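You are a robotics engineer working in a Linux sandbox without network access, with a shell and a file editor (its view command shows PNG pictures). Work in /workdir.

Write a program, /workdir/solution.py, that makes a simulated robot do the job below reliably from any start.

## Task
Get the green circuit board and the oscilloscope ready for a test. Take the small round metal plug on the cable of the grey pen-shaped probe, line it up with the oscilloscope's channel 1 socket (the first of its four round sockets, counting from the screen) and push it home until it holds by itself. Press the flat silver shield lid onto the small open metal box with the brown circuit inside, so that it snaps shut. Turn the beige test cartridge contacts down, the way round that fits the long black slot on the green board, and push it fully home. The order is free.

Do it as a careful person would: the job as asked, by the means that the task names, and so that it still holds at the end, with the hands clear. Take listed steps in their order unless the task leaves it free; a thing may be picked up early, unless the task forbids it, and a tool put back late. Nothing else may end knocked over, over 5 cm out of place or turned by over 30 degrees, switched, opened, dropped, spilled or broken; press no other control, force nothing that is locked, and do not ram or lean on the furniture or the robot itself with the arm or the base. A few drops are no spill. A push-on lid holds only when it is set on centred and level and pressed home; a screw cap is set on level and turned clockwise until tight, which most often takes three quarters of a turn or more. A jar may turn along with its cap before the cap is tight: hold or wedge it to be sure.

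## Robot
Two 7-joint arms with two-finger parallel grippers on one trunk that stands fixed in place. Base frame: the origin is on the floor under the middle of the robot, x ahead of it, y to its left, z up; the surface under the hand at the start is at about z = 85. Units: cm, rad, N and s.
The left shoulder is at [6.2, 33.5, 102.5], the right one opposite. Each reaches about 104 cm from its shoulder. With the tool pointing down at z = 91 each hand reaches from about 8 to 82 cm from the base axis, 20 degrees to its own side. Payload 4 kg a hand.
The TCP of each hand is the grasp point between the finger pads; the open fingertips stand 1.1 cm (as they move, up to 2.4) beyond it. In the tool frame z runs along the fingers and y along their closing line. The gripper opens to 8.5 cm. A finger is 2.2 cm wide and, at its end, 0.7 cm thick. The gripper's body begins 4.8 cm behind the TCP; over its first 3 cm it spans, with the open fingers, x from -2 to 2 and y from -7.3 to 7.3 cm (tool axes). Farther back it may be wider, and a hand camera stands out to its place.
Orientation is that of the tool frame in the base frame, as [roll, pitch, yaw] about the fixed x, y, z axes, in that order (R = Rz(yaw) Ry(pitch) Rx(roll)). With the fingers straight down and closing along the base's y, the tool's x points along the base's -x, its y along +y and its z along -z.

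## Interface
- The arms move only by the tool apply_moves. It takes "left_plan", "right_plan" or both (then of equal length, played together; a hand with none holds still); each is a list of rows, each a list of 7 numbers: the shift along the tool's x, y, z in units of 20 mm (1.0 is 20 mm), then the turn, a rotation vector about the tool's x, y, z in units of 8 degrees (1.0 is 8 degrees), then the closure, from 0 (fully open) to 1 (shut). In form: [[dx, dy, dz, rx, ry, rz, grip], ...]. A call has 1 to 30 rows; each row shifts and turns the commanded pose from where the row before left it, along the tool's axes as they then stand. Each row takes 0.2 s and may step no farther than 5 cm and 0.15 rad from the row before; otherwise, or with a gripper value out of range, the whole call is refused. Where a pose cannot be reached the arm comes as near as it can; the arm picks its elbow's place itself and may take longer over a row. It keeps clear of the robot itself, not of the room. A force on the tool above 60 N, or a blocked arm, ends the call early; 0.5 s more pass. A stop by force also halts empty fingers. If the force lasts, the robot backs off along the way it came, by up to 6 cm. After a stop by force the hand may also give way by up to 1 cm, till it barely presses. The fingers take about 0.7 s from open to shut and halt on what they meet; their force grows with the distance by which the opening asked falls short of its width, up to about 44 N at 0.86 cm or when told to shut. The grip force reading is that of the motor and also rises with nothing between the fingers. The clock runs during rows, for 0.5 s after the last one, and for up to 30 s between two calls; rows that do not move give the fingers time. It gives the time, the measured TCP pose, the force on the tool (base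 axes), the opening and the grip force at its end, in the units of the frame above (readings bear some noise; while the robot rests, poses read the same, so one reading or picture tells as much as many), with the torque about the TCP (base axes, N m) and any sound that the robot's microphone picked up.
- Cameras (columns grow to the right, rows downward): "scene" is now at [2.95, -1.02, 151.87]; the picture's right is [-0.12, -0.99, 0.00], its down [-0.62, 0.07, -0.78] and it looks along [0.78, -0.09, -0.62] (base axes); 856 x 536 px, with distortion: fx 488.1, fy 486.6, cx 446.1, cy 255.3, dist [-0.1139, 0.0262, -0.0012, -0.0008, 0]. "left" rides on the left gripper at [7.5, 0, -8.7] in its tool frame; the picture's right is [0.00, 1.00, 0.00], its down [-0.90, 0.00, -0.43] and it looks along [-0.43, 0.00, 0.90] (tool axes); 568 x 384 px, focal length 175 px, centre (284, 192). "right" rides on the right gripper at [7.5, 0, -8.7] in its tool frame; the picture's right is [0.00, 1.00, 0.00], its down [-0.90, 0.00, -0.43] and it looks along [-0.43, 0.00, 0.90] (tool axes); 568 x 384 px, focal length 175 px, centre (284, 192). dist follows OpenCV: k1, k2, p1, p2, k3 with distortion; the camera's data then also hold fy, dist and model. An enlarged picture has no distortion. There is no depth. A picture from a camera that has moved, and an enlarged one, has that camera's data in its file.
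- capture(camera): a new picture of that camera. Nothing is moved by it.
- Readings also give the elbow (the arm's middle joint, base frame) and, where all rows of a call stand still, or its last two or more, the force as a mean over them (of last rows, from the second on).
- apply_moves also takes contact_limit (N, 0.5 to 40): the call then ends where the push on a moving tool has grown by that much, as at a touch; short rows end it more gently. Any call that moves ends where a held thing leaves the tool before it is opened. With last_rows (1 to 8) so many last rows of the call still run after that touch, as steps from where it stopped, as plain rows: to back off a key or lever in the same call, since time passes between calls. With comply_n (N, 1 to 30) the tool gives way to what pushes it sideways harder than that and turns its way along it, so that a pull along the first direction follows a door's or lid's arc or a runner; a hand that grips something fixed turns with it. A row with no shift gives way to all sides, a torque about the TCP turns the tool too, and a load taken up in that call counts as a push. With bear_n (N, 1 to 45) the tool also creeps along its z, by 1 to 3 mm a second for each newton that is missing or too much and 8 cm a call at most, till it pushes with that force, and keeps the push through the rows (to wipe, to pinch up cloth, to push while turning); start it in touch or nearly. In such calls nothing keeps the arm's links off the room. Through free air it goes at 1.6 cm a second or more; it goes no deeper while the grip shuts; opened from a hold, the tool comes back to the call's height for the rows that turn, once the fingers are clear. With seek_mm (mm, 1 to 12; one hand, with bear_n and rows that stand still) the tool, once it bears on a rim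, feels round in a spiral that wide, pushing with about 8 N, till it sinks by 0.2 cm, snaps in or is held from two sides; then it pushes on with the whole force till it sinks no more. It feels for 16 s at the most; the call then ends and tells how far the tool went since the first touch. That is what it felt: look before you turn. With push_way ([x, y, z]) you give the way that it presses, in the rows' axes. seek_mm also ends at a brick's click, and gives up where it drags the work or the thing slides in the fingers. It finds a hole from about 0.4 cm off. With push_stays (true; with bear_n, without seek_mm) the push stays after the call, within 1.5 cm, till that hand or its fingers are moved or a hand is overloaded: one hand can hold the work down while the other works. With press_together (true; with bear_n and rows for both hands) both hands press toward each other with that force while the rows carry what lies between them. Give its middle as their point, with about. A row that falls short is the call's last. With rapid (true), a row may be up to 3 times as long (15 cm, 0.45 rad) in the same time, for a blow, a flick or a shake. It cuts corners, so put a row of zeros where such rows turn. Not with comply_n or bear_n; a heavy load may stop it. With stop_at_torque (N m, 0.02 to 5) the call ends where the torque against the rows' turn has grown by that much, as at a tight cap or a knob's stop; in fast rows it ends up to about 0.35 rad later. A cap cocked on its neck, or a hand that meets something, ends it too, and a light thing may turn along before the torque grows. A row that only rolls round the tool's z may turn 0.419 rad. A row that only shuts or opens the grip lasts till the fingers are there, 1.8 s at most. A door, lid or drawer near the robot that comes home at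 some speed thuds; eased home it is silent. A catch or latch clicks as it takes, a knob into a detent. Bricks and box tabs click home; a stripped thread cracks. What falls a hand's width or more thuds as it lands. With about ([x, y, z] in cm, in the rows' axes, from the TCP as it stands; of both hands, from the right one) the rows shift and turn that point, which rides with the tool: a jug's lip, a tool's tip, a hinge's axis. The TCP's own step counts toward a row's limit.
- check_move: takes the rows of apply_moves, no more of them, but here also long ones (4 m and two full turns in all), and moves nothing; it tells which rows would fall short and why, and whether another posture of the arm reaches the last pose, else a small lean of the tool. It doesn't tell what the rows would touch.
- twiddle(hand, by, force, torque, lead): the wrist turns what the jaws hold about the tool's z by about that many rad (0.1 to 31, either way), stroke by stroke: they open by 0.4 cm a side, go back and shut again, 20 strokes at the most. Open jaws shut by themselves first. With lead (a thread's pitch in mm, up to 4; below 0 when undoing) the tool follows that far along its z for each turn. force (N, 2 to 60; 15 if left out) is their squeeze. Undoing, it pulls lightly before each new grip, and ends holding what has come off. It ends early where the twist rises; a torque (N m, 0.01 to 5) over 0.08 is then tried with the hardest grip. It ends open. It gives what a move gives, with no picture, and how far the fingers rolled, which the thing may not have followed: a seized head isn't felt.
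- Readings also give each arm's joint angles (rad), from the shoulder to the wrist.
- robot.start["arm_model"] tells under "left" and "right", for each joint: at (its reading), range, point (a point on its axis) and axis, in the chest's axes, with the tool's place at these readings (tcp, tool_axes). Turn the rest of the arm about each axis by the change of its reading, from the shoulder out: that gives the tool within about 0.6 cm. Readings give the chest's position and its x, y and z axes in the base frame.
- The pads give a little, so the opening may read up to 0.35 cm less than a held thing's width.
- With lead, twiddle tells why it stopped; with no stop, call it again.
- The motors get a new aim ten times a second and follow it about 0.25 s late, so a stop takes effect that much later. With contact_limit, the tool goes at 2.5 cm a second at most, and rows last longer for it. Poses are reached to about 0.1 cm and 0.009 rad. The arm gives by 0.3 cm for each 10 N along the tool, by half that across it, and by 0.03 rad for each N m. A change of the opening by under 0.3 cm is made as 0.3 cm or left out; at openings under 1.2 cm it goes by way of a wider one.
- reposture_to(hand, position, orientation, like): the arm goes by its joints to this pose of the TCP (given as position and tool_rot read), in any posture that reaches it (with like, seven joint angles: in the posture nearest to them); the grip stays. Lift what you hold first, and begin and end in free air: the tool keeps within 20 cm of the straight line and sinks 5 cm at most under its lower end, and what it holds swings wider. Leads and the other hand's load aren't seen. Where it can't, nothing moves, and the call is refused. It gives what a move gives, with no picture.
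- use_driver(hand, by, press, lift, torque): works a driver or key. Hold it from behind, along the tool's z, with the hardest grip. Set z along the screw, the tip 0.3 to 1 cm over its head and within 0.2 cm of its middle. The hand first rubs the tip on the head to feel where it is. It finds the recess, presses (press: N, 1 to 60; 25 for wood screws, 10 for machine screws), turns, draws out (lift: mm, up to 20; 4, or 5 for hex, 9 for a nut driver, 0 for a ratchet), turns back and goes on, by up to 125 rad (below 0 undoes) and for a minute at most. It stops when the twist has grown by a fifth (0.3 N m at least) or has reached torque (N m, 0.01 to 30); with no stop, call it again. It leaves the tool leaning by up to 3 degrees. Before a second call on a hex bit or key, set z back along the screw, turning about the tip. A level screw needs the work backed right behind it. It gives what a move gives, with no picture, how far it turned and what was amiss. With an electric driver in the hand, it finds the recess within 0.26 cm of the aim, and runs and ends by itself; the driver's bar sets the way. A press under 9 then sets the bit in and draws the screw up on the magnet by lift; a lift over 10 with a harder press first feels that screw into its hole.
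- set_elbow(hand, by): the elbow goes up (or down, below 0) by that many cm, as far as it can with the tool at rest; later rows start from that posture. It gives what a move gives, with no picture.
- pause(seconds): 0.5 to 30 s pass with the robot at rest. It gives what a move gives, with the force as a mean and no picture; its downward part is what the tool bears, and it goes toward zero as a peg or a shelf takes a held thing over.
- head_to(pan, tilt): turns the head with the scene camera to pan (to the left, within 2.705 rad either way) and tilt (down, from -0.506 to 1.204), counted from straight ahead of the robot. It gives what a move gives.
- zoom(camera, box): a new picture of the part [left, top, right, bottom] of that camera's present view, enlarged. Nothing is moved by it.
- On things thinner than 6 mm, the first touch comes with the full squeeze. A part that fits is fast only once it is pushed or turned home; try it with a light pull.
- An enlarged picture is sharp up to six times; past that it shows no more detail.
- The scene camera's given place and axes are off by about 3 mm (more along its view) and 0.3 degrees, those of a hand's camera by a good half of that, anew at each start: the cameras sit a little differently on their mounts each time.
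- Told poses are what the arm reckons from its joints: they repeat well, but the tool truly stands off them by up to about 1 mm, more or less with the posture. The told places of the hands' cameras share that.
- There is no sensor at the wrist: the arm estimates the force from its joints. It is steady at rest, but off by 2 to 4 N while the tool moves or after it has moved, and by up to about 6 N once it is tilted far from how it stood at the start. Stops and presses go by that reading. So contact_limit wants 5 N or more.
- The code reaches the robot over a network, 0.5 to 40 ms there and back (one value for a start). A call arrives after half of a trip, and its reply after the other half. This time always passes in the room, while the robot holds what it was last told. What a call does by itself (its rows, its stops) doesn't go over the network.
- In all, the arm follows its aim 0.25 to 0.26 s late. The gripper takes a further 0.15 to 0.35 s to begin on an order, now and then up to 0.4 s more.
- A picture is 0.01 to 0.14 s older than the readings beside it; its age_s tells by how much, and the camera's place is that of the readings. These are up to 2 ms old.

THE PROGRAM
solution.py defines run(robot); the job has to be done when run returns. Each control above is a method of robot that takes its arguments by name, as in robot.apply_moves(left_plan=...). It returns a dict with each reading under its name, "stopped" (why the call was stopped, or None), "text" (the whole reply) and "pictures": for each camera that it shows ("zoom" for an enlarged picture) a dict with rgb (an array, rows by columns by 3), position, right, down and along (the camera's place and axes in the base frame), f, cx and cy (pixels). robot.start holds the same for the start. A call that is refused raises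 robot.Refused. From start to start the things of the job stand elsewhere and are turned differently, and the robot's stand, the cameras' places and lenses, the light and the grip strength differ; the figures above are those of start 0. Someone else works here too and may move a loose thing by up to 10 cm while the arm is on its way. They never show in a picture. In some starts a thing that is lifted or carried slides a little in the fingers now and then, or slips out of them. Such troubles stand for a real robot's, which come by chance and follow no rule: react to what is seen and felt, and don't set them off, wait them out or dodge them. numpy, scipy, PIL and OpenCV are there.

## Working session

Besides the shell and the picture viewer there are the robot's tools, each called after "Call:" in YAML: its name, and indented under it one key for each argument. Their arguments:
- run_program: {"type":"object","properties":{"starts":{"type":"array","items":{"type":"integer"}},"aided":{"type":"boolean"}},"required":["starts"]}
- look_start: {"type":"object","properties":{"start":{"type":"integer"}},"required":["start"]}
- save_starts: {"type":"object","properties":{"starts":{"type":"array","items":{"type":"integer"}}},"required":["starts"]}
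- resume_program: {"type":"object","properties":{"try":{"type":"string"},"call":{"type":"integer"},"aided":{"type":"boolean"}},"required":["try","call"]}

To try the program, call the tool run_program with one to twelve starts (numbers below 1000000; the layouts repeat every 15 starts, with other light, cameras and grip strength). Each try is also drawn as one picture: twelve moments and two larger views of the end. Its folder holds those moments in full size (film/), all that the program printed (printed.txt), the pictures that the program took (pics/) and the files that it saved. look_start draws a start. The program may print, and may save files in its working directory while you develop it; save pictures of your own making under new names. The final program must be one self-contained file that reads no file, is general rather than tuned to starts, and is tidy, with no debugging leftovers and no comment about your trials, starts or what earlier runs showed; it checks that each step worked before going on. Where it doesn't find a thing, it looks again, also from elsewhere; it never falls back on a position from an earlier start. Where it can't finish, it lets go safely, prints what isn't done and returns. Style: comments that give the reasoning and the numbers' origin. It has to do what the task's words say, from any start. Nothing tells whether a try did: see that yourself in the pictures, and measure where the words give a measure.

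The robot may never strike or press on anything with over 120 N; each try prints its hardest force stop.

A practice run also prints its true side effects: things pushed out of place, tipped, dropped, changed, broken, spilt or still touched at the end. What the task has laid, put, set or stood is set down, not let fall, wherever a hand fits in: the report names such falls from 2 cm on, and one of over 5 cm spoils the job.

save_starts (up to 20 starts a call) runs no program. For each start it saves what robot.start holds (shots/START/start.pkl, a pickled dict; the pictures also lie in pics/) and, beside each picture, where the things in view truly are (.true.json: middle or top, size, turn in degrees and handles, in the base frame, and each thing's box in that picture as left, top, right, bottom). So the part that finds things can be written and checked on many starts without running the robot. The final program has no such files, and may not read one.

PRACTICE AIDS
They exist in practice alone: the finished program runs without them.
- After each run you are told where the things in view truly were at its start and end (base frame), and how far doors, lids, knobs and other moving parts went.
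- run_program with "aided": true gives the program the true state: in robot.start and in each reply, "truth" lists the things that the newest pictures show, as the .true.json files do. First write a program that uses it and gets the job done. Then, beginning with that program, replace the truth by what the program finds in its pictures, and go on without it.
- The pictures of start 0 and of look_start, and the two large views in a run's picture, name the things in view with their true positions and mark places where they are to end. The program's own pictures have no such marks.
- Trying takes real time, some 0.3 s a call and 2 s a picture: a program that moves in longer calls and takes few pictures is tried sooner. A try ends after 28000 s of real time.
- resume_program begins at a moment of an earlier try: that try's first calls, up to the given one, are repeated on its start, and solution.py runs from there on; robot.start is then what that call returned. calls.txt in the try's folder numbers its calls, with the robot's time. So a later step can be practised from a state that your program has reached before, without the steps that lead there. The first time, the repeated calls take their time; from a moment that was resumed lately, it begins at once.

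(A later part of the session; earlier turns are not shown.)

Call:
run_program:
  starts: [60,61,62,78,64,80,67,69,66,68,71,85]

```text
start 60: the program ran to its end; ended at 68 s after 49 calls; force stops 0; side effects: none; picture: runs/028_start60/film.png
truly, at the start (base frame, cm): probe plug middle [71.3, -54.0, 85.7], turned -90.0 degrees; oscilloscope middle [96.7, 7.8, 94.3], turned -90.0 degrees; modulator box middle [64.5, 37.0, 86.4], turned -173.0 degrees; circuit board middle [57.8, 4.2, 86.3], turned -84.0 degrees; scrap tin middle [48.5, -14.0, 87.0], turned -90.0 degrees; board power switch middle [47.0, 10.9, 87.3], slid to 0.0 (shut 0.0, open 0.5)
truly, at the end (base frame, cm): probe plug middle [71.3, -54.0, 85.7], turned -90.0 degrees; oscilloscope middle [96.7, 7.8, 94.3], turned -90.0 degrees; modulator box middle [64.6, 36.9, 86.4], turned -172.0 degrees; circuit board middle [57.8, 4.2, 86.3], turned -84.0 degrees; shield lid middle [64.6, 37.2, 87.5], turned -173.0 degrees; channel switch middle [64.7, 34.5, 86.5], slid to 0.0 (shut 0.0, open 0.4); power connector middle [64.7, 25.2, 86.2], turned 109.0 degrees; pulled capacitor middle [56.0, 19.9, 85.5], turned -56.0 degrees; grid mat middle [68.0, 24.5, 85.1], turned -90.0 degrees; wire middle [60.9, 19.7, 85.6]; wire middle [61.0, 18.7, 85.6]; wire middle [61.2, 18.9, 85.4]; wire middle [61.7, 18.6, 85.4]; supply lead middle [69.7, 54.0, 85.5]; supply lead plug middle [79.5, 40.1, 86.1], turned 180.0 degrees; board power switch middle [47.0, 10.9, 87.3], slid to 0.0 (shut 0.0, open 0.5)
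truly, parts that move: board power switch slides from 0 (shut) to 5 (open) mm: 0 at the start, 0 to 0 on the way, 0 at the end; channel switch slides from 0 (shut) to 4 (open) mm: -0 at the start, -0 to -0 on the way, 0 at the end; output button slides from 0 (shut) to 2 (open) mm: -0 at the start, -0 to -0 on the way, -0 at the end
 51.7 #36 OFFSET (0.12, 0)
 62.5 #45 result True

start 61: the program ran to its end; ended at 76 s after 56 calls; force stops 0; side effects: none; picture: runs/028_start61/film.png
truly, at the start (base frame, cm): probe plug middle [71.3, -54.0, 85.7], turned -90.0 degrees; oscilloscope middle [96.7, 7.8, 94.3], turned -90.0 degrees; modulator box middle [52.3, 31.7, 86.4], turned 60.0 degrees; circuit board middle [66.7, 5.6, 86.3], turned -90.0 degrees; scrap tin middle [48.5, -14.0, 87.0], turned -90.0 degrees; reset button middle [56.5, -1.7, 86.7], slid to -0.0 (shut 0.0, open 0.2)
truly, at the end (base frame, cm): probe plug middle [71.3, -54.0, 85.7], turned -90.0 degrees; oscilloscope middle [96.7, 7.8, 94.3], turned -90.0 degrees; modulator box middle [52.3, 31.7, 86.4], turned 60.0 degrees; circuit board middle [66.7, 5.6, 86.3], turned -90.0 degrees; shield lid middle [52.5, 31.6, 87.5], turned 60.0 degrees; channel switch middle [50.2, 33.1, 86.5], slid to 0.0 (shut 0.0, open 0.4); pulled capacitor middle [56.0, 19.9, 85.5], turned -56.0 degrees; pulled capacitor middle [57.8, 22.3, 85.5], turned -127.0 degrees; pulled capacitor middle [54.6, 16.8, 85.5], turned 105.0 degrees; pulled capacitor middle [57.1, 17.3, 85.5], turned 129.0 degrees; pulled capacitor middle [59.8, 19.8, 85.5], turned -178.0 degrees; board power switch middle [56.6, 13.3, 87.3], slid to 0.0 (shut 0.0, open 0.5); grid mat middle [68.0, 24.5, 85.1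], turned -90.0 degrees; new carbon filter middle [34.0, -63.8, 85.6], turned 0.0 degrees; wire middle [71.3, 20.7, 85.4]; wire middle [71.4, 19.7, 85.4]
truly, parts that move: reset button slides from 0 (shut) to 2 (open) mm: -0 at the start, -0 to -0 on the way, -0 at the end; channel switch slides from 0 (shut) to 4 (open) mm: 0 at the start, 0 to 0 on the way, 0 at the end; board power switch slides from 0 (shut) to 5 (open) mm: 0 at the start, 0 to 0 on the way, 0 at the end; output button slides from 0 (shut) to 2 (open) mm: -0 at the start, -0 to -0 on the way, -0 at the end
 70.2 #52 result True

start 62: the program ran to its end; ended at 93 s after 70 calls; force stops 0; side effects: none; picture: runs/028_start62/film.png
truly, at the start (base frame, cm): probe plug middle [71.3, -59.0, 85.7], turned -90.0 degrees; oscilloscope middle [96.7, 2.8, 94.3], turned -90.0 degrees; modulator box middle [63.5, 29.4, 86.4], turned -178.0 degrees; circuit board middle [66.7, 0.6, 86.3], turned -90.0 degrees; scrap tin middle [48.5, -19.0, 87.0], turned -90.0 degrees
truly, at the end (base frame, cm): probe plug middle [71.3, -59.0, 85.7], turned -90.0 degrees; oscilloscope middle [96.7, 2.8, 94.3], turned -90.0 degrees; modulator box middle [63.8, 29.4, 86.4], turned -178.0 degrees; circuit board middle [66.7, 0.6, 86.3], turned -90.0 degrees; shield lid middle [63.8, 29.7, 87.5], turned -178.0 degrees; channel switch middle [63.7, 27.0, 86.5], slid to 0.0 (shut 0.0, open 0.4); grid mat middle [68.0, 19.5, 85.1], turned -90.0 degrees; board power switch middle [56.6, 8.3, 87.3], slid to 0.0 (shut 0.0, open 0.5); wire middle [71.3, 15.7, 85.4]; power connector middle [75.7, 20.8, 86.2], turned 103.0 degrees; wire middle [71.4, 14.7, 85.4]; wire middle [71.6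, 14.9, 85.4]; wire middle [72.0, 14.5, 85.4]; supply lead middle [69.7, 49.0, 85.5]; supply lead plug middle [79.5, 35.1, 86.1], turned 180.0 degrees; new carbon filter middle [34.0, -68.8, 85.6], turned 0.0 degrees
truly, parts that move: channel switch slides from 0 (shut) to 4 (open) mm: 0 at the start, 0 to 0 on the way, 0 at the end; board power switch slides from 0 (shut) to 5 (open) mm: 0 at the start, 0 to 0 on the way, 0 at the end; output button slides from 0 (shut) to 2 (open) mm: -0 at the start, -0 to -0 on the way, -0 at the end
 54.8 #38 OFFSET (0.2, 0)
 72.2 #52 Trouble: the lid did not snap home.
 87.2 #66 result True

start 78: the program ran to its end; ended at 81 s after 57 calls; force stops 0; side effects: none; picture: runs/028_start78/film.png
truly, at the start (base frame, cm): probe plug middle [71.3, -54.0, 85.7], turned -90.0 degrees; oscilloscope middle [96.7, 7.8, 94.3], turned -90.0 degrees; modulator box middle [48.9, 9.5, 86.4], turned 100.0 degrees; circuit board middle [66.7, 5.6, 86.3], turned -90.0 degrees; scrap tin middle [48.5, -14.0, 87.0], turned -90.0 degrees; reset button middle [56.5, -1.7, 86.7], slid to -0.0 (shut 0.0, open 0.2); board power switch middle [56.6, 13.3, 87.3], slid to 0.0 (shut 0.0, open 0.5); pulled capacitor middle [56.0, 19.9, 85.5], turned -56.0 degrees; pulled capacitor middle [57.1, 17.3, 85.5], turned 129.0 degrees
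truly, at the end (base frame, cm): probe plug middle [71.3, -54.0, 85.7], turned -90.0 degrees; oscilloscope middle [96.7, 7.8, 94.3], turned -90.0 degrees; modulator box middle [48.9, 9.5, 86.4], turned 100.0 degrees; circuit board middle [66.7, 5.6, 86.3], turned -90.0 degrees; shield lid middle [49.2, 9.6, 87.5], turned 99.0 degrees; channel switch middle [46.5, 9.3, 86.5], slid to 0.0 (shut 0.0, open 0.4); board power switch middle [56.6, 13.3, 87.3], slid to 0.0 (shut 0.0, open 0.5); pulled capacitor middle [54.6, 16.8, 85.5], turned 105.0 degrees; reset button middle [56.5, -1.7, 86.7], slid to -0.0 (shut 0.0, open 0.2); pulled capacitor middle [57.1, 17.3, 85.5], turned 129.0 degrees; pulled capacitor middle [56.0, 19.9, 85.5], turned -56.0 degrees; scrap tin middle [48.5, -14.0, 87.0], turned -90.0 degrees; new carbon filter middle [34.0, -63.8, 85.6], turned 0.0 degrees; grid mat middle [68.0, 24.5, 85.1], turned -90.0 degrees; power connector middle [75.7, 25.8, 86.2], turned 103.0 degrees; iron cord middle [69.6, -16.9, 87.2]
truly, parts that move: reset button slides from 0 (shut) to 2 (open) mm: -0 at the start, -0 to -0 on the way, -0 at the end; board power switch slides from 0 (shut) to 5 (open) mm: 0 at the start, 0 to 0 on the way, 0 at the end; channel switch slides from 0 (shut) to 4 (open) mm: 0 at the start, 0 to 0 on the way, 0 at the end; frequency button slides from 0 (shut) to 2 (open) mm: -0 at the start, -0 to -0 on the way, -0 at the end; output button slides from 0 (shut) to 2 (open) mm: -0 at the start, -0 to -0 on the way, -0 at the end; oscilloscope power button slides from 0 (shut) to 2 (open) mm: -0 at the start, -0 to -0 on the way, -0 at the end
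 75.6 #53 result True

start 64: the program ran to its end; ended at 77 s after 52 calls; force stops 0; side effects: none; picture: runs/028_start64/film.png
truly, at the start (base frame, cm): probe plug middle [71.3, -54.0, 85.7], turned -90.0 degrees; oscilloscope middle [96.7, 7.8, 94.3], turned -90.0 degrees; modulator box middle [47.4, 6.1, 86.4], turned 178.0 degrees; circuit board middle [75.7, 7.9, 86.3], turned 6.0 degrees; scrap tin middle [48.5, -14.0, 87.0], turned -90.0 degrees; power connector middle [54.7, 14.6, 86.2], turned -161.0 degrees
truly, at the end (base frame, cm): probe plug middle [71.3, -54.0, 85.7], turned -90.0 degrees; oscilloscope middle [96.7, 7.8, 94.3], turned -90.0 degrees; modulator box middle [47.2, 6.0, 86.4], turned 177.0 degrees; circuit board middle [75.7, 7.9, 86.3], turned 6.0 degrees; shield lid middle [47.3, 6.3, 87.5], turned 177.0 degrees; channel switch middle [47.0, 3.6, 86.5], slid to 0.0 (shut 0.0, open 0.4); power connector middle [54.7, 14.6, 86.2], turned -161.0 degrees; pulled capacitor middle [56.0, 19.9, 85.5], turned -56.0 degrees; scrap tin middle [48.5, -14.0, 87.0], turned -90.0 degrees; pulled capacitor middle [57.8, 22.3, 85.5], turned -127.0 degrees; new carbon filter middle [34.0, -63.8, 85.6], turned 0.0 degrees; board power switch middle [69.1, -3.0, 87.3], slid to 0.0 (shut 0.0, open 0.5); grid mat middle [68.0, 24.5, 85.1], turned -90.0 degrees; iron cord middle [69.6, -16.9, 87.2]
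truly, parts that move: channel switch slides from 0 (shut) to 4 (open) mm: -0 at the start, -0 to -0 on the way, 0 at the end; output button slides from 0 (shut) to 2 (open) mm: -0 at the start, -0 to -0 on the way, -0 at the end; voltage dial turns from 0 (shut) to 270 (open) degrees: 0 at the start, 0 to 0 on the way, 0 at the end; board power switch slides from 0 (shut) to 5 (open) mm: 0 at the start, 0 to 0 on the way, 0 at the end
 61.0 #39 OFFSET (-0.12, -0.12)
 71.6 #48 result True

start 80: the program ran to its end; ended at 105 s after 76 calls; force stops 0; side effects: none; picture: runs/028_start80/film.png
truly, at the start (base frame, cm): probe plug middle [71.3, -59.0, 85.7], turned -90.0 degrees; oscilloscope middle [96.7, 2.8, 94.3], turned -90.0 degrees; modulator box middle [64.0, 28.6, 86.4], turned 46.0 degrees; circuit board middle [66.7, 0.6, 86.3], turned -90.0 degrees; scrap tin middle [48.5, -19.0, 87.0], turned -90.0 degrees
truly, at the end (base frame, cm): probe plug middle [71.3, -59.0, 85.7], turned -90.0 degrees; oscilloscope middle [96.7, 2.8, 94.3], turned -90.0 degrees; modulator box middle [56.9, 28.7, 86.4], turned 48.0 degrees; circuit board middle [66.7, 0.6, 86.3], turned -90.0 degrees; shield lid middle [57.2, 28.5, 87.5], turned 48.0 degrees; channel switch middle [55.2, 30.5, 86.5], slid to 0.0 (shut 0.0, open 0.4); pulled capacitor middle [56.0, 14.9, 85.5], turned -56.0 degrees; board power switch middle [56.6, 8.3, 87.3], slid to 0.0 (shut 0.0, open 0.5); grid mat middle [68.0, 19.5, 85.1], turned -90.0 degrees; wire middle [71.3, 15.7, 85.4]; wire middle [71.4, 14.7, 85.4]; wire middle [71.6, 14.9, 85.4]; wire middle [72.0, 14.5, 85.4]; power connector middle [75.7, 20.8, 86.2], turned 103.0 degrees; supply lead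 middle [69.7, 49.0, 85.5]; new carbon filter middle [34.0, -68.8, 85.6], turned 0.0 degrees
truly, parts that move: reset button slides from 0 (shut) to 2 (open) mm: -0 at the start, -0 to -0 on the way, -0 at the end; channel switch slides from 0 (shut) to 4 (open) mm: 0 at the start, 0 to 0 on the way, 0 at the end; board power switch slides from 0 (shut) to 5 (open) mm: 0 at the start, 0 to 0 on the way, 0 at the end; output button slides from 0 (shut) to 2 (open) mm: -0 at the start, -0 to -0 on the way, -0 at the end
 59.2 #43 OFFSET (0, 0.28)
 77.5 #58 Trouble: the lid did not snap home.
 99.6 #72 result True

start 67: the program ran to its end; ended at 92 s after 68 calls; force stops 0; side effects: none; picture: runs/028_start67/film.png
truly, at the start (base frame, cm): probe plug middle [71.3, -54.0, 85.7], turned -90.0 degrees; oscilloscope middle [96.7, 7.8, 94.3], turned -90.0 degrees; modulator box middle [51.4, 37.1, 86.4], turned -51.0 degrees; circuit board middle [66.7, 5.6, 86.3], turned -90.0 degrees; scrap tin middle [48.5, -14.0, 87.0], turned -90.0 degrees
truly, at the end (base frame, cm): probe plug middle [71.3, -54.0, 85.7], turned -90.0 degrees; oscilloscope middle [96.7, 7.8, 94.3], turned -90.0 degrees; modulator box middle [51.5, 37.1, 86.4], turned -51.0 degrees; circuit board middle [66.7, 5.6, 86.3], turned -90.0 degrees; shield lid middle [51.3, 36.9, 87.5], turned -51.0 degrees; channel switch middle [53.5, 38.5, 86.5], slid to 0.0 (shut 0.0, open 0.4); board power switch middle [56.6, 13.3, 87.3], slid to 0.0 (shut 0.0, open 0.5); grid mat middle [68.0, 24.5, 85.1], turned -90.0 degrees; new carbon filter middle [34.0, -63.8, 85.6], turned 0.0 degrees; supply lead middle [69.7, 54.0, 85.5]; wire middle [71.3, 20.7, 85.4];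 wire middle [71.4, 19.7, 85.4]; wire middle [71.6, 19.9, 85.4]; wire middle [72.0, 19.5, 85.4]; power connector middle [75.7, 25.8, 86.2], turned 103.0 degrees; meter probe middle [63.1, 66.3, 85.5], turned 0.0 degrees
truly, parts that move: channel switch slides from 0 (shut) to 4 (open) mm: 0 at the start, 0 to 0 on the way, 0 at the end; output button slides from 0 (shut) to 2 (open) mm: -0 at the start, -0 to -0 on the way, -0 at the end; board power switch slides from 0 (shut) to 5 (open) mm: 0 at the start, 0 to 0 on the way, 0 at the end
 56.5 #38 OFFSET (-0.28, 0)
 71.3 #50 Trouble: the lid did not snap home.
 85.6 #64 result True

start 69: the program ran to its end; ended at 89 s after 69 calls; force stops 0; side effects: none; picture: runs/028_start69/film.png
truly, at the start (base frame, cm): probe plug middle [71.3, -54.0, 85.7], turned -90.0 degrees; oscilloscope middle [96.7, 7.8, 94.3], turned -90.0 degrees; modulator box middle [65.1, 37.3, 86.4], turned -142.0 degrees; circuit board middle [66.7, 5.6, 86.3], turned -90.0 degrees; scrap tin middle [48.5, -14.0, 87.0], turned -90.0 degrees; board power switch middle [56.6, 13.3, 87.3], slid to 0.0 (shut 0.0, open 0.5)
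truly, at the end (base frame, cm): probe plug middle [71.3, -54.0, 85.7], turned -90.0 degrees; oscilloscope middle [96.7, 7.8, 94.3], turned -90.0 degrees; modulator box middle [65.1, 37.3, 86.4], turned -142.0 degrees; circuit board middle [66.7, 5.6, 86.3], turned -90.0 degrees; shield lid middle [65.0, 37.5, 87.5], turned -141.0 degrees; channel switch middle [66.5, 35.3, 86.5], slid to 0.0 (shut 0.0, open 0.4); pulled capacitor middle [57.8, 22.3, 85.5], turned -127.0 degrees; pulled capacitor middle [60.2, 22.0, 85.5], turned -131.0 degrees; pulled capacitor middle [56.0, 19.9, 85.5], turned -56.0 degrees; grid mat middle [68.0, 24.5, 85.1], turned -90.0 degrees; pulled capacitor middle [59.8, 19.8, 85.5], turned -178.0 degrees; supply lead middle [69.7, 54.0, 85.5]; pulled capacitor middle [57.1, 17.3, 85.5], turned 129.0 degrees; pulled capacitor middle [54.6, 16.8, 85.5], turned 105.0 degrees; power connector middle [75.7, 25.8, 86.2], turned 103.0 degrees; supply lead plug middle [79.5, 40.1, 86.1], turned 180.0 degrees
truly, parts that move: board power switch slides from 0 (shut) to 5 (open) mm: 0 at the start, 0 to 0 on the way, 0 at the end; channel switch slides from 0 (shut) to 4 (open) mm: 0 at the start, 0 to 0 on the way, 0 at the end; output button slides from 0 (shut) to 2 (open) mm: -0 at the start, -0 to -0 on the way, -0 at the end
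 50.4 #36 OFFSET (0.2, 0.2)
 68.5 #51 Trouble: the lid did not snap home.
 82.9 #65 result True

start 66: the program ran to its end; ended at 135 s after 93 calls; force stops 0; side effects: none; picture: runs/028_start66/film.png
truly, at the start (base frame, cm): probe plug middle [71.3, -54.0, 85.7], turned -90.0 degrees; oscilloscope middle [96.7, 7.8, 94.3], turned -90.0 degrees; modulator box middle [63.5, 26.3, 86.4], turned 177.0 degrees; circuit board middle [66.7, 5.6, 86.3], turned -90.0 degrees; scrap tin middle [48.5, -14.0, 87.0], turned -90.0 degrees; reset button middle [56.5, -1.7, 86.7], slid to -0.0 (shut 0.0, open 0.2); pulled capacitor middle [54.6, 16.8, 85.5], turned 105.0 degrees; board power switch middle [56.6, 13.3, 87.3], slid to 0.0 (shut 0.0, open 0.5); pulled capacitor middle [56.0, 19.9, 85.5], turned -56.0 degrees
truly, at the end (base frame, cm): probe plug middle [71.3, -54.0, 85.7], turned -90.0 degrees; oscilloscope middle [96.7, 7.8, 94.3], turned -90.0 degrees; modulator box middle [63.5, 26.4, 86.4], turned 177.0 degrees; circuit board middle [66.7, 5.6, 86.3], turned -90.0 degrees; shield lid middle [63.5, 26.6, 87.5], turned 177.0 degrees; pulled capacitor middle [57.8, 22.3, 85.5], turned -127.0 degrees; pulled capacitor middle [56.0, 19.9, 85.5], turned -56.0 degrees; pulled capacitor middle [60.2, 22.0, 85.5], turned -131.0 degrees; pulled capacitor middle [59.8, 19.8, 85.5], turned -178.0 degrees; pulled capacitor middle [57.1, 17.3, 85.5], turned 129.0 degrees; pulled capacitor middle [54.6, 16.8, 85.5], turned 105.0 degrees; pulled capacitor middle [60.0, 17.5, 85.5], turned -154.0 degrees; board power switch middle [56.6, 13.3, 87.3], slid to 0.0 (shut 0.0, open 0.5); grid mat middle [68.0, 24.5, 85.1], turned -90.0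 degrees; wire middle [71.3, 20.7, 85.4]; wire middle [71.4, 19.7, 85.4]
truly, parts that move: reset button slides from 0 (shut) to 2 (open) mm: -0 at the start, -0 to -0 on the way, -0 at the end; board power switch slides from 0 (shut) to 5 (open) mm: 0 at the start, 0 to 0 on the way, 0 at the end; channel switch slides from 0 (shut) to 4 (open) mm: 0 at the start, 0 to 0 on the way, 0 at the end; peak volts button slides from 0 (shut) to 2 (open) mm: -0 at the start, -0 to -0 on the way, -0 at the end
 53.6 #37 Trouble: stopped in row 10 (left hand): the held thing left the tool; the commanded pose is now the measured one.
 88.4 #58 Trouble: stopped in row 9 (left hand): the held thing left the tool; the commanded pose is now the measured one.
129.5 #89 result True

start 68: the program ran to its end; ended at 111 s after 73 calls; force stops 0; side effects: none; picture: runs/028_start68/film.png
truly, at the start (base frame, cm): probe plug middle [71.3, -64.0, 85.7], turned -90.0 degrees; oscilloscope middle [96.6, -2.2, 94.3], turned -90.0 degrees; modulator box middle [47.7, 23.2, 86.4], turned 67.0 degrees; circuit board middle [66.7, -4.4, 86.3], turned -90.0 degrees; scrap tin middle [48.5, -24.0, 87.0], turned -90.0 degrees
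truly, at the end (base frame, cm): probe plug middle [71.3, -64.0, 85.7], turned -90.0 degrees; oscilloscope middle [96.6, -2.2, 94.3], turned -90.0 degrees; modulator box middle [47.8, 23.2, 86.4], turned 67.0 degrees; circuit board middle [66.7, -4.4, 86.3], turned -90.0 degrees; shield lid middle [48.0, 23.1, 87.5], turned -113.0 degrees; channel switch middle [45.6, 24.3, 86.5], slid to 0.0 (shut 0.0, open 0.4); board power switch middle [56.6, 3.3, 87.3], slid to 0.0 (shut 0.0, open 0.5); grid mat middle [68.0, 14.5, 85.1], turned -90.0 degrees; new carbon filter middle [34.0, -73.8, 85.6], turned 0.0 degrees; wire middle [71.3, 10.7, 85.4]; wire middle [71.3, 9.7, 85.4]; wire middle [71.6, 9.9, 85.4]; wire middle [72.0, 9.5, 85.4]; power connector middle [75.7, 15.8, 86.2], turned 103.0 degrees; supply lead middle [69.7, 44.0, 85.5]; meter probe middle [63.1, 56.3, 85.5], turned 0.0 degrees
truly, parts that move: channel switch slides from 0 (shut) to 4 (open) mm: 0 at the start, 0 to 0 on the way, 0 at the end; reset button slides from 0 (shut) to 2 (open) mm: -0 at the start, -0 to -0 on the way, -0 at the end; board power switch slides from 0 (shut) to 5 (open) mm: 0 at the start, 0 to 0 on the way, 0 at the end
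 55.9 #38 Trouble: stopped in row 7 (left hand): the held thing left the tool; the commanded pose is now the measured one.
105.3 #69 result True

start 71: the program ran to its end; ended at 145 s after 93 calls; force stops 0; side effects: none; picture: runs/028_start71/film.png
truly, at the start (base frame, cm): probe plug middle [71.3, -49.0, 85.7], turned -90.0 degrees; oscilloscope middle [96.7, 12.8, 94.3], turned -90.0 degrees; modulator box middle [52.2, 29.8, 86.4], turned 14.0 degrees; circuit board middle [69.8, 8.7, 86.3], turned -89.0 degrees; scrap tin middle [48.5, -9.0, 87.0], turned -90.0 degrees
truly, at the end (base frame, cm): probe plug middle [71.3, -49.0, 85.7], turned -90.0 degrees; oscilloscope middle [96.7, 12.8, 94.3], turned -90.0 degrees; modulator box middle [52.3, 29.7, 86.4], turned 14.0 degrees; circuit board middle [69.8, 8.7, 86.3], turned -89.0 degrees; shield lid middle [52.3, 29.5, 87.5], turned 14.0 degrees; pulled capacitor middle [56.3, 25.3, 85.5], turned -66.0 degrees; pulled capacitor middle [57.8, 27.3, 85.5], turned -127.0 degrees; board power switch middle [59.6, 16.2, 87.3], slid to 0.0 (shut 0.0, open 0.5); grid mat middle [68.0, 29.5, 85.1], turned -90.0 degrees; new carbon filter middle [34.0, -58.8, 85.6], turned 0.0 degrees; wire middle [74.2, 23.9, 85.4]; wire middle [74.2, 22.9, 85.4]; wire middle [74.5, 23.1, 85.4]; wire middle [74.9, 22.7, 85.4]; power connector middle [78.4, 29.0, 86.2], turned 104.0 degrees; supply lead plug middle [79.5, 45.1, 86.1], turned 180.0 degrees
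truly, parts that move: channel switch slides from 0 (shut) to 4 (open) mm: 0 at the start, 0 to 0 on the way, 0 at the end; output button slides from 0 (shut) to 2 (open) mm: -0 at the start, -0 to -0 on the way, -0 at the end; board power switch slides from 0 (shut) to 5 (open) mm: 0 at the start, 0 to 0 on the way, 0 at the end
 56.1 #39 Trouble: stopped in row 6 (left hand): the held thing left the tool; the commanded pose is now the measured one.
 96.0 #60 Trouble: stopped in row 4 (left hand): the held thing left the tool; the commanded pose is now the measured one.
138.8 #89 result True

start 85: the program ran to its end; ended at 72 s after 54 calls; force stops 0; side effects: none; picture: runs/028_start85/film.png
truly, at the start (base frame, cm): probe plug middle [71.3, -49.0, 85.7], turned -90.0 degrees; oscilloscope middle [96.7, 12.8, 94.3], turned -90.0 degrees; modulator box middle [63.7, 36.0, 86.4], turned 104.0 degrees; circuit board middle [66.7, 10.6, 86.3], turned -90.0 degrees; scrap tin middle [48.5, -9.0, 87.0], turned -90.0 degrees; board power switch middle [56.6, 18.3, 87.3], slid to 0.0 (shut 0.0, open 0.5)
truly, at the end (base frame, cm): probe plug middle [71.3, -49.0, 85.7], turned -90.0 degrees; oscilloscope middle [96.7, 12.8, 94.3], turned -90.0 degrees; modulator box middle [63.8, 36.0, 86.4], turned 104.0 degrees; circuit board middle [66.7, 10.6, 86.3], turned -90.0 degrees; shield lid middle [64.1, 36.1, 87.5], turned -76.0 degrees; channel switch middle [61.4, 35.6, 86.5], slid to 0.0 (shut 0.0, open 0.4); pulled capacitor middle [57.8, 27.3, 85.5], turned -127.0 degrees; pulled capacitor middle [60.2, 27.0, 85.5], turned -131.0 degrees; pulled capacitor middle [56.0, 24.9, 85.5], turned -56.0 degrees; pulled capacitor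 middle [59.8, 24.8, 85.5], turned -178.0 degrees; pulled capacitor middle [60.0, 22.5, 85.5], turned -154.0 degrees; grid mat middle [68.0, 29.5, 85.1], turned -90.0 degrees; pulled capacitor middle [57.1, 22.3, 85.5], turned 129.0 degrees; pulled capacitor middle [54.6, 21.8, 85.5], turned 105.0 degrees; board power switch middle [56.6, 18.3, 87.3], slid to 0.0 (shut 0.0, open 0.5); wire middle [71.3, 25.7, 85.4]
truly, parts that move: board power switch slides from 0 (shut) to 5 (open) mm: 0 at the start, 0 to 0 on the way, 0 at the end; channel switch slides from 0 (shut) to 4 (open) mm: 0 at the start, 0 to 0 on the way, 0 at the end; output button slides from 0 (shut) to 2 (open) mm: -0 at the start, -0 to -0 on the way, -0 at the end; oscilloscope power button slides from 0 (shut) to 2 (open) mm: -0 at the start, -0 to -0 on the way, -0 at the end
 66.6 #50 result True
```

```bash
cd /workdir; for s in 66 68 71 80; do echo == $s; sed -n '3,200p' runs/028_start$s/log.txt | grep -v "push d\|most turned" | cut -c1-165; done; grep -h "lined up\|^ *[0-9.]* rim" runs/028_start*/log.txt | cut -c1-120
```

```text
== 66
 25.1 locate box head [63.6  27.1  87.39 -4.    1.  ] [0.83]
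 29.5 unfold left [ -5. -11.  34.  96.   5.  83.   9.] [ 0. 20.  1. 72. -0. 88.  1.] 4.4 s
 31.4 locate box v3 [63.4  26.6  87.39 -4.    1.  ] [0.89]
 31.4 measure box v4 [63.42 26.6  87.28 -3.06  0.  ] match [0.95]
 32.5 locate lid head [72.6 38.  85.6 90.   1. ] [0.99]
 39.4 locate lid v5 [72.4 37.6 85.6 90.   1. ] [1.]
 39.4 measure lid v6 [72.42 37.54 85.49 89.9   0.  ] match [1.   0.73]
 42.0 measure lid v7 [72.41 37.54 85.48 89.94  0.  ] match [1.]
 47.6   call 34 STOP stopped in row 11 (left hand): the force on the tool changed by as much as was asked; the  []
 50.6 seize lid call 36 opening 7.35 grip 26.4 F [-0.2 -1.4 -1.8] tcp z 86.71 in tool [0.05 0.02 1.23]
 53.6   call 37 STOP stopped in row 10 (left hand): the held thing left the tool; the commanded pose is now the []
 53.6 #37 Trouble: stopped in row 10 (left hand): the held thing left the tool; the commanded pose is now the measured one.
 63.9 locate lid v8 [72.26 37.37 85.6   8.    1.  ] [1.   0.96 0.9 ]
 66.0 locate lid v9 [72.26 37.47 85.6   8.    1.  ] [1.   0.98 0.91]
 66.0 measure lid v10 [72.27 37.42 85.47  8.44  0.  ] match [1. 1. 1. 1.]
 70.8 locate lid v11 [72.27 37.42 85.6   8.    1.  ] [1.   0.97 0.91]
 70.8 measure lid v12 [72.26 37.42 85.51  8.44  0.  ] match [1. 1. 1. 1.]
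 76.6 measure lid v13 [72.26 37.4  85.46  8.43  0.  ] match [1. 1. 1. 1.]
 83.6   call 55 STOP stopped in row 12 (left hand): the force on the tool changed by as much as was asked; the  []
 86.2 seize lid call 57 opening 7.35 grip 25.4 F [-0.7  0.  -1.5] tcp z 86.71 in tool [ 0.01 -0.02  1.25]
 88.4   call 58 STOP stopped in row 9 (left hand): the held thing left the tool; the commanded pose is now the  []
 88.4 #58 Trouble: stopped in row 9 (left hand): the held thing left the tool; the commanded pose is now the measured one.
 94.2 locate lid v14 [64.76 28.96 87.8   0.    1.  ] [0.72 0.85 0.97]
 96.0 locate lid v15 [64.76 29.06 87.8   0.    1.  ] [0.71 0.82 0.94]
 96.0 measure lid v16 [64.78 29.03 87.49 -1.67  7.71] match [1. 1. 1. 1.]
101.2 locate lid v17 [64.78 29.03 87.8  -2.    1.  ] [0.68 0.71 0.89]
101.2 measure lid v18 [64.81 28.96 87.54 -1.75  7.5 ] match [1. 1. 1. 1.]
107.3 measure lid v19 [64.81 28.96 87.53 -1.66  7.57] match [1. 1. 1. 1.]
114.2   call 76 STOP stopped in row 12 (left hand): the force on the tool changed by as much as was asked; the  []
116.6 seize lid call 78 opening 7.35 grip 26.0 F [-0.7 -1.9 -0.1] tcp z 88.68 in tool [-0.03 -0.01  1.16]
118.5 rim v20 OK [ 0.05 -0.02  0.05  0.01 -0.    0.18] [1.   0.96 1.  ]
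118.5 grip left lid v21 [-0.02 -0.    0.03] [-0.12 -0.32  0.03] match 0.95 4 open 7.35
120.8 lined up lid call 82 [-0.03  0.07  0.12  0.28 -0.21 -0.24] twist 94 strain 0.54 lean 1 q7 -94
124.7   call 85   ['heard: snap']
129.5 DONE lid call 89 by sight moved [-0.02  0.05  0.02 -0.1   0.2   0.08] match 1.00 at [63.45 26.66 87.5 ]
129.5 #89 result True
== 68
 25.4 locate box head [  47.9    23.4    87.39 -114.      1.  ] [0.88]
 30.4 unfold left [-17.  -9.  25.  96.   2.  83.  12.] [-0. 20.  1. 72. -0. 88.  1.] 5.0 s
 34.4 locate box v3 [  48.     23.1    87.39 -112.      1.  ] [0.91]
 34.4 measure box v4 [  47.97   23.08   87.37 -113.31    0.  ] match [0.9]
 35.5 locate lid head [72.4 27.7 85.6 90.   1. ] [0.99]
 43.2 locate lid v5 [72.5 27.5 85.6 90.   1. ] [0.99]
 43.2 measure lid v6 [72.45 27.51 85.57 90.    0.  ] match [1.   0.79]
 45.8 measure lid v7 [72.48 27.5  85.52 90.1   0.  ] match [1.]
 51.1   call 35 STOP stopped in row 10 (left hand): the force on the tool changed by as much as was asked; the  []
 54.2 seize lid call 37 opening 7.36 grip 28.4 F [ 1.4 -0.6  0.2] tcp z 86.79 in tool [0.01 0.02 1.27]
 55.9   call 38 STOP stopped in row 7 (left hand): the held thing left the tool; the commanded pose is now the  []
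 55.9 #38 Trouble: stopped in row 7 (left hand): the held thing left the tool; the commanded pose is now the measured one.
 61.4 locate lid v8 [72.34 27.34 85.6  66.    1.  ] [1.   0.97 0.91]
 67.8 locate lid v9 [72.34 27.34 85.6  66.    1.  ] [1.   0.97 0.91]
 67.8 measure lid v10 [72.4  27.3  85.52 66.89  0.  ] match [1. 1. 1. 1.]
 77.1 locate lid v11 [72.3 27.3 85.6 66.   1. ] [1.   0.97 0.91]
 77.1 measure lid v12 [72.33 27.35 85.6  66.68  0.  ] match [1. 1. 1. 1.]
 83.2 measure lid v13 [72.35 27.34 85.59 66.74  0.  ] match [1. 1. 1. 1.]
 89.5   call 56 STOP stopped in row 9 (left hand): the force on the tool changed by as much as was asked; the c []
 92.1 seize lid call 58 opening 7.36 grip 28.1 F [ 0.   0.8 -1.1] tcp z 86.84 in tool [0.04 0.04 1.25]
 95.0 rim v14 OK [-0.04 -0.01  0.03 -0.01  0.   -0.1 ] [1.   1.   0.85]
 95.0 grip left lid v15 [-0.03  0.    0.01] [-0.13 -0.26 -0.01] match 0.92 4 open 7.36
 97.3 lined up lid call 62 [-0.03 -0.    0.17 -0.2   0.22  0.1 ] twist -9 strain 0.16 lean 0 q7 9
101.2   call 65   ['heard: snap']
105.3 DONE lid call 69 by sight moved [-0.01  0.01  0.03  0.36 -0.08  0.04] match 0.98 at [48.   23.12 87.58]
105.3 #69 result True
== 71
 27.4 locate box head [  52.3    29.6    87.39 -168.      1.  ] [0.84]
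 32.5 unfold left [ 19. -16.  49.  96.  12.  84.  -0.] [-0. 20.  1. 72. -0. 88.  1.] 5.1 s
 34.4 locate box v4 [  52.4    29.5    87.39 -166.      1.  ] [0.9]
 34.4 measure box v5 [  52.31   29.43   87.42 -165.75    0.  ] match [0.9]
 35.5 locate lid head [72.6 42.7 85.6 90.   1. ] [0.99]
 43.0 locate lid v6 [72.5 42.5 85.6 90.   1. ] [1.]
 43.0 measure lid v7 [72.5  42.47 85.6  90.15  0.  ] match [1.   0.73]
 45.5 measure lid v8 [72.51 42.51 85.62 90.22  0.  ] match [1.]
 51.0   call 36 STOP stopped in row 10 (left hand): the force on the tool changed by as much as was asked; the  []
 54.1 seize lid call 38 opening 7.36 grip 29.0 F [ 1.   0.8 -1.5] tcp z 86.88 in tool [ 0.06 -0.01  1.26]
 56.1   call 39 STOP stopped in row 6 (left hand): the held thing left the tool; the commanded pose is now the  []
 56.1 #39 Trouble: stopped in row 6 (left hand): the held thing left the tool; the commanded pose is now the measured one.
 66.6 locate lid v9 [ 72.3   43.19  85.6  130.     1.  ] [1.   0.96 0.9 ]
 66.6 measure lid v10 [ 72.32  43.15  85.59 130.06   0.  ] match [1. 1. 1. 1.]
 75.2 locate lid v11 [ 72.32  43.05  85.6  130.     1.  ] [1.   0.97 0.91]
 75.2 measure lid v12 [ 72.28  43.06  85.61 130.1    0.  ] match [1. 1. 1. 1.]
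 80.8 measure lid v13 [ 72.29  43.07  85.59 130.06   0.  ] match [1. 1. 1. 1.]
 87.6   call 55 STOP stopped in row 11 (left hand): the force on the tool changed by as much as was asked; the  []
 90.7 seize lid call 57 opening 7.36 grip 29.5 F [-1.2  0.8 -1.1] tcp z 86.82 in tool [0.01 0.02 1.23]
 94.5 rim v14 GONE [ 0.11  0.25 -0.54  0.01 -0.    0.02] [0.89 0.89 0.93]
 96.0   call 60 STOP stopped in row 4 (left hand): the held thing left the tool; the commanded pose is now the  []
 96.0 #60 Trouble: stopped in row 4 (left hand): the held thing left the tool; the commanded pose is now the measured one.
106.6 locate lid v15 [54.98 21.58 85.6   8.    1.  ] [0.99 0.97 0.91]
106.6 measure lid v16 [  55.01   21.57   85.8  -171.35    0.  ] match [1. 1. 1. 1.]
111.5 locate lid v17 [55.01 21.67 85.6   8.    1.  ] [0.98 0.97 0.91]
111.5 measure lid v18 [  54.99   21.55   85.78 -171.37    0.  ] match [0.98 0.98 0.98 0.98]
117.2 measure lid v19 [  54.98   21.56   85.8  -171.24    0.  ] match [0.98 0.98 0.98 0.98]
123.7   call 76 STOP stopped in row 9 (left hand): the force on the tool changed by as much as was asked; the c []
126.8 seize lid call 78 opening 7.36 grip 29.5 F [-0.1 -0.2 -0.8] tcp z 87.09 in tool [ 0.02 -0.02  1.29]
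129.0 rim v20 OK [-0.06 -0.03  0.02 -0.01 -0.    0.02] [1. 1. 1.]
129.0 grip left lid v21 [-0.1   0.01 -0.05] [-0.18 -0.51  0.04] match 0.69 4 open 7.36
131.3 lined up lid call 82 [ 0.01 -0.01  0.14  0.   -0.09 -0.23] twist -71 strain 0.41 lean 0 q7 71
135.2   call 85   ['heard: snap']
138.8 DONE lid call 89 by sight moved [ 0.   -0.03 -0.05 -0.1  -0.4   0.28] match 0.98 at [52.39 29.49 87.62]
138.8 #89 result True
== 80
 25.4 locate box head [  63.4    28.     87.39 -140.      1.  ] [0.82]
 30.9 unfold left [ 30. -20.  53.  96.  17.  86.  -7.] [-0. 20.  1. 72. -0. 88.  1.] 5.5 s
 32.8 locate box v3 [  62.2    28.5    87.39 -134.      1.  ] [0.91]
 32.8 measure box v4 None match [0.07]
 34.2 locate box v5 [  57.1    28.5    87.39 -132.      1.  ] [0.82]
 35.8 locate box v6 [  57.1    28.6    87.39 -132.      1.  ] [0.91]
 35.8 measure box v7 [  57.     28.63   87.38 -131.56    0.  ] match [0.97]
 36.9 locate lid head [71.6 31.9 85.6 90.   1. ] [0.97]
 44.2 locate lid v8 [72.4 32.6 85.6 90.   1. ] [1.]
 44.2 measure lid v9 [72.42 32.56 85.57 90.22  0.  ] match [1.   0.79]
 46.8 measure lid v10 [72.44 32.58 85.57 90.24  0.  ] match [1.]
 52.2   call 39 STOP stopped in row 10 (left hand): the force on the tool changed by as much as was asked; the  []
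 54.6 seize lid call 41 opening 7.36 grip 26.4 F [ 0.9 -2.   0.8] tcp z 86.82 in tool [ 0.01 -0.03  1.25]
 59.2 rim v11 OK [0.   0.13 0.03 0.   0.01 0.03] [0.89 0.48 0.89]
 59.2 #43 OFFSET (0, 0.28)
 59.2 grip left lid v12 [-0.02 -0.    0.02] [ 0.06 -0.23 -0.01] match 0.93 4 open 7.36
 61.6 lined up lid call 45 [-0.06 -0.01  0.14  0.23  0.15 -0.03] twist 144 strain 0.82 lean 0 q7 -118
 77.5 #58 Trouble: the lid did not snap home.
 80.0 locate box v13 [  57.09   28.65   87.39 -132.      1.  ] [0.91]
 80.0 measure box v14 [  57.13   28.59   87.38 -131.54    0.  ] match [0.93]
 81.9 SLID left lid v15 [ 0.04 -0.   -0.85] [ 0.22  3.77 -0.13] match 0.81 71 open 7.33
 90.9 lined up lid call 65 [ 0.04  0.02  0.22  0.01 -0.19 -0.  ] twist 144 strain 0.82 lean 4 q7 -114
 94.9   call 68   ['heard: snap']
 99.6 DONE lid call 72 by sight moved [ 0.    0.01  0.01 -0.13  0.    0.01] match 1.00 at [57.14 28.57 87.58]
 99.6 #72 result True
 51.7 rim v8 OK [ 0.06  0.07  0.03  0.   -0.    0.03] [0.93 0.44 0.93]
 54.1 lined up lid call 38 [-0.05 -0.05  0.12  0.11 -0.04 -0.01] twist -87 strain 0.49 lean 0 q7 66
 55.9 rim v8 GONE [ 0.08  0.31 -0.48  0.01  0.    0.07] [0.89 0.41 0.93]
 61.2 lined up lid call 44 [-0.03  0.01  0.21 -0.32 -0.11  0.16] twist 152 strain 0.87 lean 1 q7 -124
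 54.8 rim v8 OK [ 0.05  0.03  0.04  0.    0.   -0.14] [0.93 0.93 0.93]
 57.2 lined up lid call 40 [ 0.05  0.08  0.2   0.06 -0.36  0.02] twist -85 strain 0.48 lean 0 q7 63
 78.8 lined up lid call 59 [ 0.05  0.01  0.16  0.14 -0.13  0.13] twist -85 strain 0.48 lean 1 q7 63
 61.0 rim v8 OK [ 0.03  0.05 -0.01  0.    0.01 -0.18] [0.93 0.93 0.93]
 63.3 lined up lid call 41 [-0.05  0.05  0.15  0.15  0.21 -0.08] twist -59 strain 0.34 lean 0 q7 44
118.5 rim v20 OK [ 0.05 -0.02  0.05  0.01 -0.    0.18] [1.   0.96 1.  ]
120.8 lined up lid call 82 [-0.03  0.07  0.12  0.28 -0.21 -0.24] twist 94 strain 0.54 lean 1 q7 -94
 56.5 rim v8 OK [-0.08  0.02  0.02 -0.02  0.01 -0.06] [0.93 0.93 0.93]
 58.9 lined up lid call 40 [-0.05 -0.07  0.18  0.15  0.01  0.29] twist 35 strain 0.20 lean 0 q7 -18
 78.0 lined up lid call 57 [-0.02 -0.02  0.15 -0.16 -0.29  0.2 ] twist 35 strain 0.20 lean 1 q7 -18
 95.0 rim v14 OK [-0.04 -0.01  0.03 -0.01  0.   -0.1 ] [1.   1.   0.85]
 97.3 lined up lid call 62 [-0.03 -0.    0.17 -0.2   0.22  0.1 ] twist -9 strain 0.16 lean 0 q7 9
 50.4 rim v8 OK [ 0.05 -0.02  0.06 -0.    0.   -0.07] [0.93 0.89 0.89]
 52.9 lined up lid call 38 [ 0.09 -0.06  0.2  -0.18  0.03  0.01] twist -56 strain 0.50 lean 1 q7 38
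 74.8 lined up lid call 58 [ 0.03  0.05  0.23 -0.18 -0.19  0.05] twist -55 strain 0.48 lean 1 q7 37
 94.5 rim v14 GONE [ 0.11  0.25 -0.54  0.01 -0.    0.02] [0.89 0.89 0.93]
129.0 rim v20 OK [-0.06 -0.03  0.02 -0.01 -0.    0.02] [1. 1. 1.]
131.3 lined up lid call 82 [ 0.01 -0.01  0.14  0.   -0.09 -0.23] twist -71 strain 0.41 lean 0 q7 71
 60.8 rim v8 GONE [ 0.15  0.28 -0.5   0.01  0.01 -0.14] [0.93 0.56 1.  ]
 66.4 lined up lid call 45 [-0.    0.02  0.26 -0.22  0.   -0.18] twist -142 strain 0.81 lean 1 q7 112
 59.2 rim v11 OK [0.   0.13 0.03 0.   0.01 0.03] [0.89 0.48 0.89]
 61.6 lined up lid call 45 [-0.06 -0.01  0.14  0.23  0.15 -0.03] twist 144 strain 0.82 lean 0 q7 -118
 90.9 lined up lid call 65 [ 0.04  0.02  0.22  0.01 -0.19 -0.  ] twist 144 strain 0.82 lean 4 q7 -114
 54.8 rim v9 OK [-0.01  0.01  0.06 -0.01  0.02 -0.1 ] [1.   1.   0.93]
 57.1 lined up lid call 42 [-0.08  0.01  0.2   0.14  0.15 -0.02] twist 11 strain 0.46 lean 0 q7 -5
```

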